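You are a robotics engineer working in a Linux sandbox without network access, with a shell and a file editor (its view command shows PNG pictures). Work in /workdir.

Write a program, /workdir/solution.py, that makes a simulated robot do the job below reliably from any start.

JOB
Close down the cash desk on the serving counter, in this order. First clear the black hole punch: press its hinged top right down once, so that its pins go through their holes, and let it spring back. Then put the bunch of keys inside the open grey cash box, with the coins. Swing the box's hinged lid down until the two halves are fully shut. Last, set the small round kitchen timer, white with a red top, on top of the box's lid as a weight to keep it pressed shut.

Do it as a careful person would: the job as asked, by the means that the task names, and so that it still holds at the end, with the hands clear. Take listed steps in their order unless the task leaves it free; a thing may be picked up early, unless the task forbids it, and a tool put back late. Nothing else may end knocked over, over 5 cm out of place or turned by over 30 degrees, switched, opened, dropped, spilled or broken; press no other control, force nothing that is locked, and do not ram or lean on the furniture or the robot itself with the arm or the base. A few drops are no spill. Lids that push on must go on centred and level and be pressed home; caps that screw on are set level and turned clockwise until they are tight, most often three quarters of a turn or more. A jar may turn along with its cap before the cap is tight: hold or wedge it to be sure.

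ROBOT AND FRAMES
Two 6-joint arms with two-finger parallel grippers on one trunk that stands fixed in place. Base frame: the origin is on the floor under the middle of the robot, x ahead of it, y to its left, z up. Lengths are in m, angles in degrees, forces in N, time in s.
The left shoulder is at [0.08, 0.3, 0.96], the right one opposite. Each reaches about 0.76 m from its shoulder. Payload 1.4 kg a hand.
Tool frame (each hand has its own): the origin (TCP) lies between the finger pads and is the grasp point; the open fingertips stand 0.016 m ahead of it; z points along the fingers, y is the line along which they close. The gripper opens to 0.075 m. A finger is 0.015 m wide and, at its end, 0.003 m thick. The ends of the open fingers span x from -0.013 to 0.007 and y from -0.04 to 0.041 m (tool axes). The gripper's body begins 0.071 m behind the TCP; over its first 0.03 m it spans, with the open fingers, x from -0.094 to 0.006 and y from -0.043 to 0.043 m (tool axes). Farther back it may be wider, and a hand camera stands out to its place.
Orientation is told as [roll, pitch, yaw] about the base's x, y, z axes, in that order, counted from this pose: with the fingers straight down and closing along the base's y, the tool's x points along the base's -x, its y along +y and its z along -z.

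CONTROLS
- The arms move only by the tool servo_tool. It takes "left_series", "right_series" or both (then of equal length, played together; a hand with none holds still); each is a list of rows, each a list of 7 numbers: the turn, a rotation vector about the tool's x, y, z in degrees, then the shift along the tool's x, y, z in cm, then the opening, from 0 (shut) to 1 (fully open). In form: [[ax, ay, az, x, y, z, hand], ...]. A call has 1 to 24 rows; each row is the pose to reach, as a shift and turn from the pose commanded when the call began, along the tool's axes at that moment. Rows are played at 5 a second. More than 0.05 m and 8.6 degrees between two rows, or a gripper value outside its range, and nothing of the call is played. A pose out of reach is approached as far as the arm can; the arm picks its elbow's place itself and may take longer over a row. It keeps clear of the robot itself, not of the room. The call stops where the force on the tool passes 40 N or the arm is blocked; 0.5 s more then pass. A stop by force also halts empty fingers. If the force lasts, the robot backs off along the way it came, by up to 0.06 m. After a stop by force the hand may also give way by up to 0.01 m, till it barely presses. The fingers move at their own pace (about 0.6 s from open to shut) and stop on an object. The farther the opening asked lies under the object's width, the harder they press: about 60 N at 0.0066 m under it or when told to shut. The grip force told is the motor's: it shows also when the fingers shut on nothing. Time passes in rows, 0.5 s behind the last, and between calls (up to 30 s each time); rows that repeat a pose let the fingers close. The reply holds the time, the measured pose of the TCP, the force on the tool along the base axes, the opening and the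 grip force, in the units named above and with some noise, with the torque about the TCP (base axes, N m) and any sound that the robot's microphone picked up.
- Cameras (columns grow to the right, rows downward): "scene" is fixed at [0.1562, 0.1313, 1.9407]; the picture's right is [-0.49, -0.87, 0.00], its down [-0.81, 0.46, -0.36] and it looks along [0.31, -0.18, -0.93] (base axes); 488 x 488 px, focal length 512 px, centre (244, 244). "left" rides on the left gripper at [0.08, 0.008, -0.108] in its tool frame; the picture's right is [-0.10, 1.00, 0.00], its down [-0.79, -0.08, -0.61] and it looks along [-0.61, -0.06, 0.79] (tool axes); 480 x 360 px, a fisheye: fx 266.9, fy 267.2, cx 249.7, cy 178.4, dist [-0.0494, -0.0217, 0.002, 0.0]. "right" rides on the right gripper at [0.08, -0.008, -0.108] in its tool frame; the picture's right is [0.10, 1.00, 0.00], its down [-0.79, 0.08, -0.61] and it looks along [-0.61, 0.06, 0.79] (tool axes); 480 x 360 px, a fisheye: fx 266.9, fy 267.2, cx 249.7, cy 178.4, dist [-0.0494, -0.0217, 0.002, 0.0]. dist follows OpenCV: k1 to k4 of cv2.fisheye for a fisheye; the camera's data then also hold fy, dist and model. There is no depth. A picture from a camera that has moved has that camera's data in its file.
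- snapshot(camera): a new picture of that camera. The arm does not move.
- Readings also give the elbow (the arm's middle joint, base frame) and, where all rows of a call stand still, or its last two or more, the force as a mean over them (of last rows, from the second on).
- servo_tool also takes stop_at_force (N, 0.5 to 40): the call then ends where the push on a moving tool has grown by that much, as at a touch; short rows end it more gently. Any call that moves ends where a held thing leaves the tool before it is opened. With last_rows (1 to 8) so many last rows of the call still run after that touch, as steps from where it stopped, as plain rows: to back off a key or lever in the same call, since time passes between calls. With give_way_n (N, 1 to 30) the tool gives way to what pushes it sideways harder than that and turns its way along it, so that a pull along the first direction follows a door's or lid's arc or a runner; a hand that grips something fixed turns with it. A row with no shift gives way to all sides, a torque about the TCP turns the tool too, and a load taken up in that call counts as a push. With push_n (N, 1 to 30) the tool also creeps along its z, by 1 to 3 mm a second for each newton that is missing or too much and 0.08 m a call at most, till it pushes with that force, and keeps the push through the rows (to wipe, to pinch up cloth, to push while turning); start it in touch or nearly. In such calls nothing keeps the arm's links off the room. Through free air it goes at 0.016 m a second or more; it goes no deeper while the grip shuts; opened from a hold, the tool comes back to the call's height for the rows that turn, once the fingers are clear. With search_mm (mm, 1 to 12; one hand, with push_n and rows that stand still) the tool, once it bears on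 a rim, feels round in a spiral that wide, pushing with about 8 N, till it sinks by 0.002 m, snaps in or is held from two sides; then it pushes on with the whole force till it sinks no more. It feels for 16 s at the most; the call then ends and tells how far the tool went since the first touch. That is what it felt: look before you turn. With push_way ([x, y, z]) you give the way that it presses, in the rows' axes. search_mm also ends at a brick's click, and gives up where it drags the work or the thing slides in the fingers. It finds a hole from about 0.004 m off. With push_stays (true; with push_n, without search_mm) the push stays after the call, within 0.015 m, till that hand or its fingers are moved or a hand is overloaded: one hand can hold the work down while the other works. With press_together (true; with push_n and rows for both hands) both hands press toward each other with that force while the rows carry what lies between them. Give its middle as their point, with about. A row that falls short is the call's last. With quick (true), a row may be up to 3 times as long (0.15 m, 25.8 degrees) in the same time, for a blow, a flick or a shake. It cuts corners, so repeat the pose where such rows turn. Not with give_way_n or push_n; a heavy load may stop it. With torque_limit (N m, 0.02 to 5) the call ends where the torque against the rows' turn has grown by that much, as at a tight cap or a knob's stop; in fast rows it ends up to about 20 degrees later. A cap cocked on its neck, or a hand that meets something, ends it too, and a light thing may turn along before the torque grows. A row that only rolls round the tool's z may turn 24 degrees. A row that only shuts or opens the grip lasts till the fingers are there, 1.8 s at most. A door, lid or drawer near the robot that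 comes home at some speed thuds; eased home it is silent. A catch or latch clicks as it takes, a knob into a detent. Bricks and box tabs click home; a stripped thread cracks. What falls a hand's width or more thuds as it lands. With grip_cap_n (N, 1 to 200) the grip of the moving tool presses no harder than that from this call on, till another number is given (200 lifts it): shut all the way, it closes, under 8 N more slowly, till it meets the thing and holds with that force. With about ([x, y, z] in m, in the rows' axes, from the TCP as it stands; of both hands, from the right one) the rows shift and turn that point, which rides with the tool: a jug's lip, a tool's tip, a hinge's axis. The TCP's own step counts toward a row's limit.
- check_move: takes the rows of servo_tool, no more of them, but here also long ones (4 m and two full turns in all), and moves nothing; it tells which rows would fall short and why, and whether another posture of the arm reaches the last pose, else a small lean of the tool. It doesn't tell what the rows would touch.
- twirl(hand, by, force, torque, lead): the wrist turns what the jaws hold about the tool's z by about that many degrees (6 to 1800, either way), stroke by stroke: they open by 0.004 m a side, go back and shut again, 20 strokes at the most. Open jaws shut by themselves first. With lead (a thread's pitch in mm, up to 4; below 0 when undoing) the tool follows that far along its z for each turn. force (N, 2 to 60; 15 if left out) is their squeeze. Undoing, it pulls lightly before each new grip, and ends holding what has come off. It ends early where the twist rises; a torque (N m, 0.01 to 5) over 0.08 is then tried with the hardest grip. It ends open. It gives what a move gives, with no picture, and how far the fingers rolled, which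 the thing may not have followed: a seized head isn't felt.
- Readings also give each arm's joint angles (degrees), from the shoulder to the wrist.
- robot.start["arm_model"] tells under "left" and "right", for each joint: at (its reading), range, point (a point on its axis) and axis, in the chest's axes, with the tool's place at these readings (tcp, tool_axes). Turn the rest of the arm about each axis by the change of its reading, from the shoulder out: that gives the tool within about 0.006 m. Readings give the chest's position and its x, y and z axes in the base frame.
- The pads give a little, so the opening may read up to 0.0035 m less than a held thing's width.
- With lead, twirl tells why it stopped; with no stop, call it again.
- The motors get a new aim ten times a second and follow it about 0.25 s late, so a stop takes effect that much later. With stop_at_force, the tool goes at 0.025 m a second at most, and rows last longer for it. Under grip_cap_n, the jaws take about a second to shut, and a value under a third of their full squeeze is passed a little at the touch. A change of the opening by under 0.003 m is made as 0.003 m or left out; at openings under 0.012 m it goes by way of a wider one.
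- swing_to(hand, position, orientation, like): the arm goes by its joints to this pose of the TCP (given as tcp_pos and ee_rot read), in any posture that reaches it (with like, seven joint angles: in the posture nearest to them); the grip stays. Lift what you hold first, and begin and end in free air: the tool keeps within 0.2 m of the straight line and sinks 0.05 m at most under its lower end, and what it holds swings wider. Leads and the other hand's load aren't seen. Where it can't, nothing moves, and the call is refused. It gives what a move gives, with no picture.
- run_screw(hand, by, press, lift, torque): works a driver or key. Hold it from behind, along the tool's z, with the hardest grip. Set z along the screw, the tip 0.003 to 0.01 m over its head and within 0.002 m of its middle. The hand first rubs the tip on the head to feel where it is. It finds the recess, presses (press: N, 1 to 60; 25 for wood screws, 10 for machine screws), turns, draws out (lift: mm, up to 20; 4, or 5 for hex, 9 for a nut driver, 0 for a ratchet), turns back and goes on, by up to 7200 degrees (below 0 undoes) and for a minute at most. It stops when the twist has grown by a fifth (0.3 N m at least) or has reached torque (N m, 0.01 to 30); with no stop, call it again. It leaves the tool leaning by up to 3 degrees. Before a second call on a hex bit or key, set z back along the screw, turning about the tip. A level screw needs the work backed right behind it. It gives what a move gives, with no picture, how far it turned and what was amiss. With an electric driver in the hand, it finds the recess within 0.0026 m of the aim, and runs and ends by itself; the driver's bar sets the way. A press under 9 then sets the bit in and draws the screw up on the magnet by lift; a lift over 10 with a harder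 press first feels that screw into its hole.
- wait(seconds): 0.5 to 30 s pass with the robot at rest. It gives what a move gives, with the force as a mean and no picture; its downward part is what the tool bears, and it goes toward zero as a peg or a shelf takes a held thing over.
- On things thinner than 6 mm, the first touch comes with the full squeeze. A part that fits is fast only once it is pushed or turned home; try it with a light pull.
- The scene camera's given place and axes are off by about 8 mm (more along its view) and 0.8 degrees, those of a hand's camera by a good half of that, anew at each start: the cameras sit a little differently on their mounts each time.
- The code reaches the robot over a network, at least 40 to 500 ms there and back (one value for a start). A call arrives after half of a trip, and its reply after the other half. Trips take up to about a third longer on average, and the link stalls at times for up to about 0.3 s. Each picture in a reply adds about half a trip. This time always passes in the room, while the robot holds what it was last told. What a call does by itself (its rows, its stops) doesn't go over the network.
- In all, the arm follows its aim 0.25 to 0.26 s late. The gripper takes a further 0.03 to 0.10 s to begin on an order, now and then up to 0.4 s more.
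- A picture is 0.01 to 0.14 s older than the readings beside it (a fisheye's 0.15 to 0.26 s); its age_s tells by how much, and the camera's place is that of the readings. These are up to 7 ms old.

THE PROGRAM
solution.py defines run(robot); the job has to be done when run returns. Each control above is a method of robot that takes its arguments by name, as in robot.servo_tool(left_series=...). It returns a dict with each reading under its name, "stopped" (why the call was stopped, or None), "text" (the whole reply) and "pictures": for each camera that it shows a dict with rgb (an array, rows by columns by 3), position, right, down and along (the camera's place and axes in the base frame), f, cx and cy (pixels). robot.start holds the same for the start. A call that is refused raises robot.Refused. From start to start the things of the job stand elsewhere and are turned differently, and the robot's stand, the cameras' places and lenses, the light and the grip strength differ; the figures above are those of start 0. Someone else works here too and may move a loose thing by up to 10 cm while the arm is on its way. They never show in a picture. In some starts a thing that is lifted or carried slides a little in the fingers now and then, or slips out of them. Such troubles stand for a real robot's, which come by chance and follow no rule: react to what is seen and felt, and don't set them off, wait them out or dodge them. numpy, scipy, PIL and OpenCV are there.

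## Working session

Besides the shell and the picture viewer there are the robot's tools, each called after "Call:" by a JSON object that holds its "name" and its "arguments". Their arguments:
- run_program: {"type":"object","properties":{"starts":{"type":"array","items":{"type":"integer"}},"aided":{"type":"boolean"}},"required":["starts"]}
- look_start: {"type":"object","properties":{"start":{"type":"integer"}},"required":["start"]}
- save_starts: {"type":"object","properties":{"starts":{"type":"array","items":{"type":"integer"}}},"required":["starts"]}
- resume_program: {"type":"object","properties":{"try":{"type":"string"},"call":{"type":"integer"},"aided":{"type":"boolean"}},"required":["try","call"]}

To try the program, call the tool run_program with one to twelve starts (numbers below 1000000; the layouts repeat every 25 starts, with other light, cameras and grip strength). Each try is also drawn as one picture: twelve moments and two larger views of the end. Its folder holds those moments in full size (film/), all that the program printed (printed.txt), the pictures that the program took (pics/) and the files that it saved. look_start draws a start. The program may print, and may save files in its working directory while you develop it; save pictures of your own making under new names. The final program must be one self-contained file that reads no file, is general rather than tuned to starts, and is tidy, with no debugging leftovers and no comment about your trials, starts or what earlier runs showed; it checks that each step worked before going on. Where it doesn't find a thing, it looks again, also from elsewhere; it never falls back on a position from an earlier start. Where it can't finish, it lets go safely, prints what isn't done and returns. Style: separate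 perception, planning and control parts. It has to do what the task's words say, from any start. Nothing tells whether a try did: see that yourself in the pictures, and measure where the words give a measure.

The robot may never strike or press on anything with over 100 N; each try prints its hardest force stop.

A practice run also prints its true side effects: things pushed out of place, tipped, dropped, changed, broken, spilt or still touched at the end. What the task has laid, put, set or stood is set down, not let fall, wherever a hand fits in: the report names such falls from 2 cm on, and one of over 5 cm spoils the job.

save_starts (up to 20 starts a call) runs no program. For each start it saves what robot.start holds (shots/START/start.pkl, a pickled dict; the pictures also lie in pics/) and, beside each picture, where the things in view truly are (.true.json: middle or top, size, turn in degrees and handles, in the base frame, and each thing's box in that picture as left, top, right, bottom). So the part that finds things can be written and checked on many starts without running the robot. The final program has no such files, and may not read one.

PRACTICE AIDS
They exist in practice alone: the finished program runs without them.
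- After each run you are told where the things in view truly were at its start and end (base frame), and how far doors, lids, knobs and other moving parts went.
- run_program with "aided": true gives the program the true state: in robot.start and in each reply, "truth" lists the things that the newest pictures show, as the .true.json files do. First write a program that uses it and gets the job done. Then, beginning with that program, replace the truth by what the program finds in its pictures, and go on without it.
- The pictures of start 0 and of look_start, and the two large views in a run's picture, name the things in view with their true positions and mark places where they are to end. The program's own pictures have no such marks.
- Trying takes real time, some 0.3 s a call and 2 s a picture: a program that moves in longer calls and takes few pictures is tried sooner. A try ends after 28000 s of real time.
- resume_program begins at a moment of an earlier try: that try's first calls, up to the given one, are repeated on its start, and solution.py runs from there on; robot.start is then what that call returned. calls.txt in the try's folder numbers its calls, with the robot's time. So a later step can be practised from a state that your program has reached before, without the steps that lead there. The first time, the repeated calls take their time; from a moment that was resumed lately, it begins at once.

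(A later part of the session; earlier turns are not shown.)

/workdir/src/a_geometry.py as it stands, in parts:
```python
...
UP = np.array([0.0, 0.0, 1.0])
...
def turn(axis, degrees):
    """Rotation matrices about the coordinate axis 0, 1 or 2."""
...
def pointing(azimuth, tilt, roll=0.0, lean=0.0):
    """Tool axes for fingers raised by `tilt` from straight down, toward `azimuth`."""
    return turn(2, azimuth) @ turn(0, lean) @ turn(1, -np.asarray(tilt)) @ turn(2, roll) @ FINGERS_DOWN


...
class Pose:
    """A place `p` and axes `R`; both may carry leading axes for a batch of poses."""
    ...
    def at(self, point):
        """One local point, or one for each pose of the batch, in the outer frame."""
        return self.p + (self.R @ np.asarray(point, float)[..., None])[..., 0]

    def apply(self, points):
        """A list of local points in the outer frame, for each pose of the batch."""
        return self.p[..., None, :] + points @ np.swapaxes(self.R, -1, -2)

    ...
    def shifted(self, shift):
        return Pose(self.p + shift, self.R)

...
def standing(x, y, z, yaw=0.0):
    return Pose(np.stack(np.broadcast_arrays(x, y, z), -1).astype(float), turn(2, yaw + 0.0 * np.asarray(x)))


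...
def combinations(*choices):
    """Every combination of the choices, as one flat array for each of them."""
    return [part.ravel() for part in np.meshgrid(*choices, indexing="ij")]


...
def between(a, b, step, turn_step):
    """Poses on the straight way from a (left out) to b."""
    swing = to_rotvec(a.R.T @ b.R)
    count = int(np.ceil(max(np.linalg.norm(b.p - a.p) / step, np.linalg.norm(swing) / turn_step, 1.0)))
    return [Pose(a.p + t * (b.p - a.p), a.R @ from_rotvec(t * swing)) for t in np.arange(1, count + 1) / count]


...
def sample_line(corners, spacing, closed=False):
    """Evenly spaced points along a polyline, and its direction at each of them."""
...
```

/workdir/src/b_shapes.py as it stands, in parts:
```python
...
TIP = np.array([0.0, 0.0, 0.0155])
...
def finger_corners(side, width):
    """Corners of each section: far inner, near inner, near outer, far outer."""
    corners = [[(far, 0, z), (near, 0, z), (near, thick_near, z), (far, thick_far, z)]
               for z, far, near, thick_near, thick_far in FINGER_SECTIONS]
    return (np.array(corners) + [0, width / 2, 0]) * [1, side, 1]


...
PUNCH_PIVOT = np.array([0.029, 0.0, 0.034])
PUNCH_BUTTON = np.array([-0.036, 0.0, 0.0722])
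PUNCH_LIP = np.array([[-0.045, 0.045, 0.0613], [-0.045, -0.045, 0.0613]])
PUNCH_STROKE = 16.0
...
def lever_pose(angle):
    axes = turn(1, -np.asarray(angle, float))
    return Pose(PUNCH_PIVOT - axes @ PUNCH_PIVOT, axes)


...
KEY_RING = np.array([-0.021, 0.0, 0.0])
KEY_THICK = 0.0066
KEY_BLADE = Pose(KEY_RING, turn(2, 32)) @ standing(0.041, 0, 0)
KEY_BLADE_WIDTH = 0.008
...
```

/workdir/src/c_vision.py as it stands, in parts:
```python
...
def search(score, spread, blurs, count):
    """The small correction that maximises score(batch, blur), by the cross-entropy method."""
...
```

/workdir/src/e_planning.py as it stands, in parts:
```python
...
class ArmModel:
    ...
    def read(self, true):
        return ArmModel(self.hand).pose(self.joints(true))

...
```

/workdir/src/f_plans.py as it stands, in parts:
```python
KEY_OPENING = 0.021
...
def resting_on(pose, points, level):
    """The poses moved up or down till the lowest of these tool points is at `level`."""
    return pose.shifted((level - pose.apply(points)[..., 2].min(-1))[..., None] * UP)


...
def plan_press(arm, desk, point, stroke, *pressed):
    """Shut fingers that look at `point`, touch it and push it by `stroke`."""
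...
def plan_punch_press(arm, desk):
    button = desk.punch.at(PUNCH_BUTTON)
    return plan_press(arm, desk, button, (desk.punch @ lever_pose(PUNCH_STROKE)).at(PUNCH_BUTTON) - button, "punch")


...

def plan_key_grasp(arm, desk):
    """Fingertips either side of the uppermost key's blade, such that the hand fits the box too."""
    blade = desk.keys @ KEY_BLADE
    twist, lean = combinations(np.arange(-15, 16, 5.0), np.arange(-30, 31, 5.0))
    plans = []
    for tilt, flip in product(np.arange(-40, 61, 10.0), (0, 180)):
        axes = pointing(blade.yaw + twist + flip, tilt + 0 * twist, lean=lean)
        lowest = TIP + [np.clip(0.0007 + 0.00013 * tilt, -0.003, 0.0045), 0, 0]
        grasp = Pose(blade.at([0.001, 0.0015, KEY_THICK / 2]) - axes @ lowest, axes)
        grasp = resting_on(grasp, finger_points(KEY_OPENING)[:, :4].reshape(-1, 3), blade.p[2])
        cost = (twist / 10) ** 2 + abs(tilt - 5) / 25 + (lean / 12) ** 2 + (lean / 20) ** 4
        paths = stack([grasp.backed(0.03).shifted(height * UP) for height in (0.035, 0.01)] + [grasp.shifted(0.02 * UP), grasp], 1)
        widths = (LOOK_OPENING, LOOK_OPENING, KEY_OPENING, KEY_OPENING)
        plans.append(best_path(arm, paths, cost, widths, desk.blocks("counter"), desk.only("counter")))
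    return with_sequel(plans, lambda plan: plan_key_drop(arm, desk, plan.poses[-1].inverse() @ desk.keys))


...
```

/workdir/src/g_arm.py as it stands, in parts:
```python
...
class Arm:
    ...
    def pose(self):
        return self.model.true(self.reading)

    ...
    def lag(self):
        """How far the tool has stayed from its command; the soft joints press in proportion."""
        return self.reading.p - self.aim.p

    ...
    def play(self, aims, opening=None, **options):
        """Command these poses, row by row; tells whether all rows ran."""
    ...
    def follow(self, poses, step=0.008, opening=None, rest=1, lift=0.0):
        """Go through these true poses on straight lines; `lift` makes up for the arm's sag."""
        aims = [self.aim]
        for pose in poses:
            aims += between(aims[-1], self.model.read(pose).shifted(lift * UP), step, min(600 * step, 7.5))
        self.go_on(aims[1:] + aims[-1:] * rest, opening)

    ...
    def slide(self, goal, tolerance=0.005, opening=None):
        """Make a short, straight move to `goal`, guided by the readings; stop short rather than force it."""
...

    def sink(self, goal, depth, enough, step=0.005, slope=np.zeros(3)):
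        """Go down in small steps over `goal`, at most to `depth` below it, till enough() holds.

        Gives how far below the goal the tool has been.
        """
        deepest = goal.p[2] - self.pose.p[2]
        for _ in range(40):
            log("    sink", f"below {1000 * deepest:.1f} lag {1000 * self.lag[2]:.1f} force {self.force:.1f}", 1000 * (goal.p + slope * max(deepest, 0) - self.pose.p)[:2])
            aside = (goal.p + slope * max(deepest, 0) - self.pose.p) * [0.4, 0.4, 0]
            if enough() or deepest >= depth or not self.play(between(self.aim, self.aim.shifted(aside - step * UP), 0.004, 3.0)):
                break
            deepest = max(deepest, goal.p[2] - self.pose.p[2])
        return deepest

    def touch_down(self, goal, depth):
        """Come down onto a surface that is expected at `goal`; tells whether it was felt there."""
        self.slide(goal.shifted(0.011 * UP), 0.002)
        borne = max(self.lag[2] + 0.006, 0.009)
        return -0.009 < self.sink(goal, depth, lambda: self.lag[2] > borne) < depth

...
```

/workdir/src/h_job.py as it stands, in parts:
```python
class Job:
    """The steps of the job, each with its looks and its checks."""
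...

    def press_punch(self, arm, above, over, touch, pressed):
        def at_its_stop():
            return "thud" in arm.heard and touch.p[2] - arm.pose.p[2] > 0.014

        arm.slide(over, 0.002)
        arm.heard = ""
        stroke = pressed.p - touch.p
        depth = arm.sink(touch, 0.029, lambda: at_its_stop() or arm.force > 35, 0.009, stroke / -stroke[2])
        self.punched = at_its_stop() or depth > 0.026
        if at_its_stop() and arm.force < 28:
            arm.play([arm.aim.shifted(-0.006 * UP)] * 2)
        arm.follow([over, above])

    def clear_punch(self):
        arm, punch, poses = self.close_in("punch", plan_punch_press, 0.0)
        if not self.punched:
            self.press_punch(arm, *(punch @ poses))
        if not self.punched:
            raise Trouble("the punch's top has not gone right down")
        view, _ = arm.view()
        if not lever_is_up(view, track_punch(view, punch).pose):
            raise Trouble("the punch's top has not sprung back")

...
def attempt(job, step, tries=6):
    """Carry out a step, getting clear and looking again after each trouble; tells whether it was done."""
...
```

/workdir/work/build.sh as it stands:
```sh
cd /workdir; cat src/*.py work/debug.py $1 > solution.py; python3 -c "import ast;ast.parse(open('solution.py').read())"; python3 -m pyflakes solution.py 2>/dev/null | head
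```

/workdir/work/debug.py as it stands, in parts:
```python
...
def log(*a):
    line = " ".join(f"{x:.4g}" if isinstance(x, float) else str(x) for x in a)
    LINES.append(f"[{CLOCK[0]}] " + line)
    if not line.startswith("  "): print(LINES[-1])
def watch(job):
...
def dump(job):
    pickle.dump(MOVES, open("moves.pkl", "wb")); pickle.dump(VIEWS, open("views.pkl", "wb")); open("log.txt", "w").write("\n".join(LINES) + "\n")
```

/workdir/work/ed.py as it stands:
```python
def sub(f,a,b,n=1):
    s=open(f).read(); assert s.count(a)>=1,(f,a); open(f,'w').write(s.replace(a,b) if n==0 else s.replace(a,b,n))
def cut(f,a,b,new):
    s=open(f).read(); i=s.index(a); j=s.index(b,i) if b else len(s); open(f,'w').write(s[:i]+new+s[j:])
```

```bash
cd /workdir; for d in runs/01[678]_* runs/022_*; do echo -n "$d: "; sed -n '/STEP clear_punch/,/STEP stow/p' $d/log.txt | grep -E "plan punch|sink|thud" | python3 -c "
import sys,re
L=sys.stdin.read().splitlines(); S=[re.search(r'below (\S+) lag (\S+) force (\S+) \[\s*(\S+)\s+(\S+)\s*\]',l) for l in L if 'sink' in l]
print(L[0].split('punch')[1][:52],'| x:',' '.join(str(round(float(s[4]))) for s in S),'| end',S[-1][1],S[-1][2],S[-1][3],'thud' if any('thud' in l for l in L) else 'NO THUD')"; done
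```

```text
runs/016_start14:  left cost 0.8 [-12.   28.   74.6  61.   -0.8  -1.8] | x: 2 1 1 1 1 2 1 1 0 0 | end 23.1 38.8 17.4 thud
runs/016_start15:  left cost 1.0 [-19.1  29.6  73.3  58.5  -0.3  -0. ] | x: 1 0 1 1 1 1 0 0 0 -1 -1 | end 24.3 45.5 19.3 thud
runs/016_start2:  left cost 1.4 [-3.7 35.6 64.8 60.4 -2.   0.2] | x: 0 0 -2 -3 -5 -6 -7 -7 -7 -7 -7 -8 -8 -8 | end 23.4 75.9 24.9 thud
runs/016_start22:  left cost 1.4 [-4.9 35.8 65.4 59.6  0.9  1.1] | x: 0 0 -2 -2 -2 -2 -2 -2 -2 -2 -2 -3 | end 23.0 63.3 22.5 thud
runs/016_start4:  left cost 1.0 [-11.6  27.9  75.5  58.8  -0.2   4. ] | x: 0 -1 -1 0 0 0 0 0 -1 -1 -2 | end 23.5 47.3 20.5 thud
runs/016_start6:  left cost 1.4 [-10.6  35.1  64.8  58.9   0.3   1.5] | x: 0 1 0 0 0 0 0 -1 -1 | end 21.4 32.7 12.9 thud
runs/016_start8:  left cost 1.0 [-5.2 26.8 77.6 59.6  0.4  0.1] | x: 0 1 0 0 0 0 0 0 0 -1 -1 -1 -2 | end 26.5 62.6 26.9 thud
runs/016_start9:  left cost 1.4 [-5.1 33.  68.7 57.5  0.8  1.9] | x: 1 1 -2 -4 -6 -8 -8 -8 -8 -8 -8 -8 -8 | end 22.6 71.7 23.5 thud
runs/017_start1:  left cost 0.6 [-11.8  23.3  83.2  62.   -3.4   1.6] | x: 0 0 0 0 1 1 0 1 0 0 -1 -2 | end 25.2 55.9 27.6 thud
runs/017_start10:  left cost 0.8 [-13.8  22.7  84.   62.9  -0.3   1.1] | x: 0 0 0 1 1 1 1 0 0 | end 21.3 33.3 18.9 thud
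runs/017_start14:  left cost 0.8 [-12.1  28.   74.7  60.8  -0.8  -1.7] | x: 0 0 0 1 1 1 1 1 0 0 | end 22.5 40.2 18.0 thud
runs/017_start15:  left cost 1.0 [-19.   29.6  73.4  58.4  -0.3  -0.1] | x: 0 0 -1 0 0 0 0 0 -1 -1 -2 | end 23.8 47.9 19.3 thud
runs/017_start19:  left cost 0.8 [-12.5  28.1  75.7  59.8  -0.6   2.9] | x: 1 1 0 0 1 1 1 0 -1 -1 -2 | end 22.4 46.7 19.5 thud
runs/017_start2:  left cost 1.4 [-3.4 35.6 65.1 60.  -2.3  0.1] | x: 0 0 -2 -2 -5 -6 -7 -7 -7 -7 -7 -7 -7 -8 | end 23.1 75.6 24.4 thud
runs/017_start22:  left cost 1.4 [-4.7 36.3 64.1 60.5  0.6  1. ] | x: 0 0 0 -1 -2 -2 -4 -4 -4 -3 -4 -4 -4 -5 | end 24.8 73.0 25.9 thud
runs/017_start4:  left cost 1.0 [-11.6  27.6  75.9  58.5  -0.3   3.9] | x: 0 0 0 0 0 0 0 0 0 -1 -2 | end 23.8 46.5 20.7 thud
runs/018_start111:  left cost 1.4 [-4.  35.9 65.3 60.9 -0.9 -2.3] | x: 1 0 0 1 1 1 -1 -2 -1 -2 | end 20.4 50.9 18.5 thud
runs/018_start112:  left cost 1.2 [-18.   29.3  73.6  58.8   0.   -0.4] | x: 1 1 0 0 0 0 0 0 0 0 0 -1 | end 23.5 56.9 24.3 thud
runs/018_start113:  left cost 1.0 [-11.2  28.9  74.7  60.4  -0.6  -0.3] | x: 0 1 1 1 1 1 1 1 1 0 0 -1 | end 23.7 58.1 25.0 thud
runs/018_start117:  left cost 1.0 [-11.7  28.8  73.8  60.9  -1.3  -0.2] | x: 0 0 0 0 0 0 0 0 0 | end 21.9 32.4 15.5 thud
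runs/018_start118:  left cost 1.2 [-11.   28.8  74.1  60.   -2.4  -3.7] | x: 1 0 0 0 0 1 0 0 -1 | end 22.0 29.2 13.3 thud
runs/018_start120:  left cost 0.7 [-20.2  25.5  79.   62.9  -0.9   5. ] | x: 0 0 0 1 1 1 1 0 -1 | end 21.7 31.5 16.1 thud
runs/018_start121:  left cost 1.6 [-5.5 37.  63.6 61.2  2.  -0.4] | x: 1 -1 -2 -5 -7 -7 -7 -6 -6 -6 -6 -6 | end 23.5 63.3 19.6 thud
runs/018_start123:  left cost 1.2 [-10.6  28.3  77.   58.4  -0.7   3.1] | x: 1 -1 0 0 1 1 1 0 0 0 -1 -2 | end 22.7 62.5 25.6 thud
runs/018_start124:  left cost 1.2 [-11.   36.1  62.5  60.5   1.9  -0.4] | x: -1 1 0 -2 -3 -5 -5 -5 -5 -5 -5 -6 -6 -6 -7 | end 28.3 79.8 26.1 thud
runs/022_start125:  left cost 1.0 [-4.7 27.4 76.8 59.  -1.1 -0.5] | x: 0 0 0 1 1 1 0 0 -1 | end 22.8 31.3 15.0 thud
runs/022_start129:  left cost 1.0 [-11.4  28.4  74.4  59.4  -0.7   4. ] | x: 1 2 1 1 2 2 2 2 1 1 1 0 -1 -2 | end 28.2 69.2 31.5 thud
runs/022_start138:  left cost 1.0 [-10.7  28.4  75.4  60.   -1.   -0.8] | x: -1 0 0 1 0 0 0 0 -1 -2 | end 22.7 43.8 19.0 thud
runs/022_start141:  left cost 1.2 [-11.2  28.8  74.4  59.3  -1.   -0.1] | x: 0 0 0 0 0 0 0 0 -1 -1 -2 | end 23.0 46.7 20.1 thud
runs/022_start143:  left cost 1.2 [-11.3  27.7  76.2  58.9  -2.1  -4. ] | x: 1 1 0 0 0 0 0 0 0 0 0 -1 -2 | end 25.4 62.9 27.2 thud
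runs/022_start145:  left cost 0.6 [-20.4  24.5  80.9  61.7  -0.8   4.9] | x: 1 1 0 0 1 0 1 0 0 0 -1 -2 | end 24.0 57.0 27.7 thud
runs/022_start147:  left cost 1.4 [-3.8 34.2 67.8 58.6  0.6  1. ] | x: 0 -1 -3 -5 -7 -10 -10 -10 -11 -36 -39 1 0 1 0 0 0 0 0 0 0 0 -1 -3 -3 -3 | end 29.3 88.0 33.0 NO THUD
```

```bash
cd /workdir/work; cat > e1.py <<'E'
from ed import *
sub('../src/b_shapes.py','PUNCH_BUTTON = np.array([-0.036, 0.0, 0.0722])','PUNCH_CREST = np.array([-0.042, 0.0, 0.0725])')
sub('../src/f_plans.py','''    button = desk.punch.at(PUNCH_BUTTON)
    return plan_press(arm, desk, button, (desk.punch @ lever_pose(PUNCH_STROKE)).at(PUNCH_BUTTON) - button, "punch")''',
'''    """The fingers' ends go on the lever's crest; on its slope they would slide."""
    crest = desk.punch.at(PUNCH_CREST)
    return plan_press(arm, desk, crest, (desk.punch @ lever_pose(PUNCH_STROKE)).at(PUNCH_CREST) - crest, "punch")''')
cut('../src/f_plans.py','def plan_key_grasp','        cost = (twist / 10)','''def plan_key_grasp(arm, desk):
    """Fingertips either side of the uppermost key's blade, clear of its head, such that the hand fits the box too."""
    blade = desk.keys @ KEY_BLADE
    ends = np.vstack([sample_line(finger_corners(side, KEY_OPENING)[:2, k], 0.001)[0] for side in (1, -1) for k in range(4)])
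    twist, lean = combinations(np.arange(-15, 16, 5.0), np.arange(-30, 31, 5.0))
    plans = []
    for tilt, flip in product(np.arange(-40, 61, 10.0), (0, 180)):
        axes = pointing(twist + flip, tilt + 0 * twist, lean=lean)
        grasp = resting_on(Pose(-axes @ TIP, axes), ends, 0.0)
        along, _, height = np.moveaxis(grasp.apply(ends), -1, 0)
        grasp = blade @ grasp.shifted(-np.where(height < KEY_THICK, along, 1).min(1)[:, None] * [1, 0, 0])
''')
sub('../src/b_shapes.py','KEY_BLADE = Pose(KEY_RING, turn(2, 32)) @ standing(0.041, 0, 0)','KEY_BLADE = Pose(KEY_RING, turn(2, 32)) @ standing(0.038, 0.0007, 0)')
cut('../src/h_job.py','    def press_punch','    def clear_punch','''    def press_punch(self, arm, above, over, touch, pressed):
        """Press the lever to its stop, which shows by a thud or else by the depth."""
        slope = (pressed.p - touch.p) / (touch.p[2] - pressed.p[2])

        def slid_off():
            return np.linalg.norm(arm.astray(touch, slope)) > 0.015

        def thudded():
            return "thud" in arm.heard and touch.p[2] - arm.pose.p[2] > 0.014

        arm.slide(over, 0.002)
        arm.heard = ""
        depth = arm.sink(touch, 0.029, lambda: thudded() or slid_off() or arm.force > 35, 0.009, slope)
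        self.punched = (thudded() or depth > 0.026) and not slid_off()
        if self.punched and arm.force < 28:
            arm.play([arm.aim.shifted(-0.006 * UP)] * 2)
        arm.follow([over, above])

''')
cut('../src/g_arm.py','    def sink','    def touch_down','''    def astray(self, goal, slope):
        """How far the tool is to the side of the way that leads down through `goal` and on by `slope`."""
        off = self.pose.p - goal.p
        return (off - slope * max(-off[2], 0)) * [1, 1, 0]

    def sink(self, goal, depth, enough, step=0.005, slope=-UP):
        """Go down in small steps over `goal`, at most to `depth` below it, till enough() holds.

        Gives how far below the goal the tool has been.
        """
        deepest = goal.p[2] - self.pose.p[2]
        for _ in range(40):
            log("    sink", f"below {1000 * deepest:.1f} lag {1000 * self.lag[2]:.1f} force {self.force:.1f}", -1000 * self.astray(goal, slope)[:2])
            aim = self.aim.shifted(-0.4 * self.astray(goal, slope).clip(-0.006, 0.006) - step * UP)
            if enough() or deepest >= depth or not self.play(between(self.aim, aim, 0.004, 3.0)):
                break
            deepest = max(deepest, goal.p[2] - self.pose.p[2])
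        return deepest

''')
E
python3 e1.py; cat x_short.py x_keys.py | head -40; grep -n "KEY_BLADE" ../src/*.py; sed -n '/^def plan_key_grasp/,/^def plan_timer_drop/p' ../src/f_plans.py; OMP_NUM_THREADS=1 python3 t_plan.py pk 0 1 2 11 14 16 19 20 22
```

```text
def run(robot):
    job = Job(robot); watch(job)
    arm = job.arms["right"]; m = arm.model
    job.park()
    def go(j):
        a = m.joints(arm.aim)
        aims = [arm.aim]
        for p in m.pose(joint_path(np.array([a, j], float), 12)): aims += between(aims[-1], p, 0.03, 7)
        arm.play(aims[1:] + aims[-1:])
        print("ASK", j, "\n", arm.reply["text"][:900]); print({k: v for k, v in arm.reply.items() if k not in ("text", "pictures") and not k.startswith("left")})
        print("lag", 1000 * arm.lag, to_rotvec(arm.reading.R @ arm.aim.R.T))
    go([0, 0, 50, 86, 0, 0])
    go([0, 0, 50, 96, 0, 0])
    go([0, 0, 50, 70, 0, 0])
    e = Rotation.from_matrix(arm.aim.R @ FINGERS_DOWN).as_euler("xyz", degrees=True)
    arm.reply = robot.swing_to(hand="right", position=arm.aim.p.tolist(), orientation=e.tolist(), like=arm.reply["right_joint angles"])
    print(arm.reply["text"]); print("lag", 1000 * arm.lag, to_rotvec(arm.reading.R @ arm.aim.R.T))
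    go([0, 10, 24, 60, 0, 0])
    go([0, 10, 18, 60, 0, 0])
    arm.play([arm.aim.shifted(0.02 * UP)] * 3); print(arm.reply["text"][:700]); print("lag", 1000 * arm.lag)
    arm.play([arm.aim.shifted(-0.04 * UP)] * 3); print("lag", 1000 * arm.lag)


BLADE = Pose(KEY_RING, turn(2, 32)) @ standing(0.041, 0, 0)
CHOICE = {}
def plan_blade(arm, desk):
    blade = desk.keys @ BLADE
    twist, flip, lean, tilt = combinations(np.arange(-20, 21, 10.0), (0, 180), np.arange(-20, 21, 5.0), np.arange(-40, 61, 5.0))
    axes = pointing(blade.yaw + twist + flip, tilt, lean=lean)
    lowest = TIP + np.clip(0.0007 + 0.00013 * tilt, -0.003, 0.0045)[:, None] * [1, 0, 0]
    grasp = Pose(blade.p - (axes @ lowest[..., None])[..., 0], axes)
    grasp = resting_on(grasp, finger_points(0.021)[:, :4].reshape(-1, 3), desk.keys.p[2])
    cost = (twist / 6) ** 2 + abs(abs(tilt) - CHOICE["tilt"]) / 5 + ((abs(lean) - CHOICE["lean"]) / 4) ** 2
    paths = stack([grasp.backed(0.06), grasp.backed(0.03), grasp], 1)
    return best_path(arm, paths, cost, 0.021, desk.blocks("counter"), desk.only("counter"))


def run(robot):
../src/b_shapes.py:103:KEY_BLADE = Pose(KEY_RING, turn(2, 32)) @ standing(0.038, 0.0007, 0)
../src/b_shapes.py:104:KEY_BLADE_WIDTH = 0.008
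../src/f_plans.py:131:    blade = desk.keys @ KEY_BLADE
../src/h_job.py:283:        self.pick_up(arm, 30, KEY_BLADE_WIDTH, 0.025)
def plan_key_grasp(arm, desk):
    """Fingertips either side of the uppermost key's blade, clear of its head, such that the hand fits the box too."""
    blade = desk.keys @ KEY_BLADE
    ends = np.vstack([sample_line(finger_corners(side, KEY_OPENING)[:2, k], 0.001)[0] for side in (1, -1) for k in range(4)])
    twist, lean = combinations(np.arange(-15, 16, 5.0), np.arange(-30, 31, 5.0))
    plans = []
    for tilt, flip in product(np.arange(-40, 61, 10.0), (0, 180)):
        axes = pointing(twist + flip, tilt + 0 * twist, lean=lean)
        grasp = resting_on(Pose(-axes @ TIP, axes), ends, 0.0)
        along, _, height = np.moveaxis(grasp.apply(ends), -1, 0)
        grasp = blade @ grasp.shifted(-np.where(height < KEY_THICK, along, 1).min(1)[:, None] * [1, 0, 0])
        cost = (twist / 10) ** 2 + abs(tilt - 5) / 25 + (lean / 12) ** 2 + (lean / 20) ** 4
        paths = stack([grasp.backed(0.03).shifted(height * UP) for height in (0.035, 0.01)] + [grasp.shifted(0.02 * UP), grasp], 1)
        widths = (LOOK_OPENING, LOOK_OPENING, KEY_OPENING, KEY_OPENING)
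        plans.append(best_path(arm, paths, cost, widths, desk.blocks("counter"), desk.only("counter")))
    return with_sequel(plans, lambda plan: plan_key_drop(arm, desk, plan.poses[-1].inverse() @ desk.keys))


def plan_timer_drop(arm, desk, timer_in_tool):
 0 yaw  -93 | punch l 1.0 t15 | keys 0.7 t20 tw32 ln0 drop 0.0 t20 [ 28. -27.] 1s
 1 yaw -125 | punch l 0.8 t12 | keys 1.0 t14 tw30 ln10 drop 0.1 t14 [37. 15.] 0s
 2 yaw  101 | punch l 1.2 t18 | keys 5.1 t14 tw24 ln-10 drop 1.0 t24 [-31.  -9.] 1s
11 yaw   61 | punch l 1.2 t18 | keys 0.7 t20 tw32 ln0 drop 0.3 t20 [-77.  -3.] 0s
14 yaw   96 | punch l 1.0 t15 | keys 3.1 t18 tw29 ln15 drop 0.2 t18 [ 6. 12.] 2s
16 yaw  -94 | punch l 1.0 t15 | keys 0.6 t20 tw32 ln0 drop 0.0 t20 [ 28. -26.] 0s
19 yaw -176 | punch l 1.0 t15 | keys 0.6 t20 tw32 ln0 drop 0.0 t20 [ 33. -15.] 0s
20 yaw -137 | punch l 0.8 t12 | keys 0.4 t11 tw33 ln-5 drop 0.0 t11 [32. -4.] 0s
22 yaw  -86 | punch l 1.2 t18 | keys 1.4 t40 tw32 ln0 drop 0.0 t40 [-9. 15.] 0s
```

```bash
cd /workdir; cat > work/x_short.py <<'E'


def run(robot):
    job = Job(robot); watch(job)
    try:
        for step in (job.get_ready, job.clear_punch, job.stow_keys):
            log("  STEP", step.__name__)
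            if not attempt(job, step): print("FAILED", step.__name__); return
    finally:
        dump(job)
E
sh work/build.sh work/x_short.py
```

```text
(no output)
```

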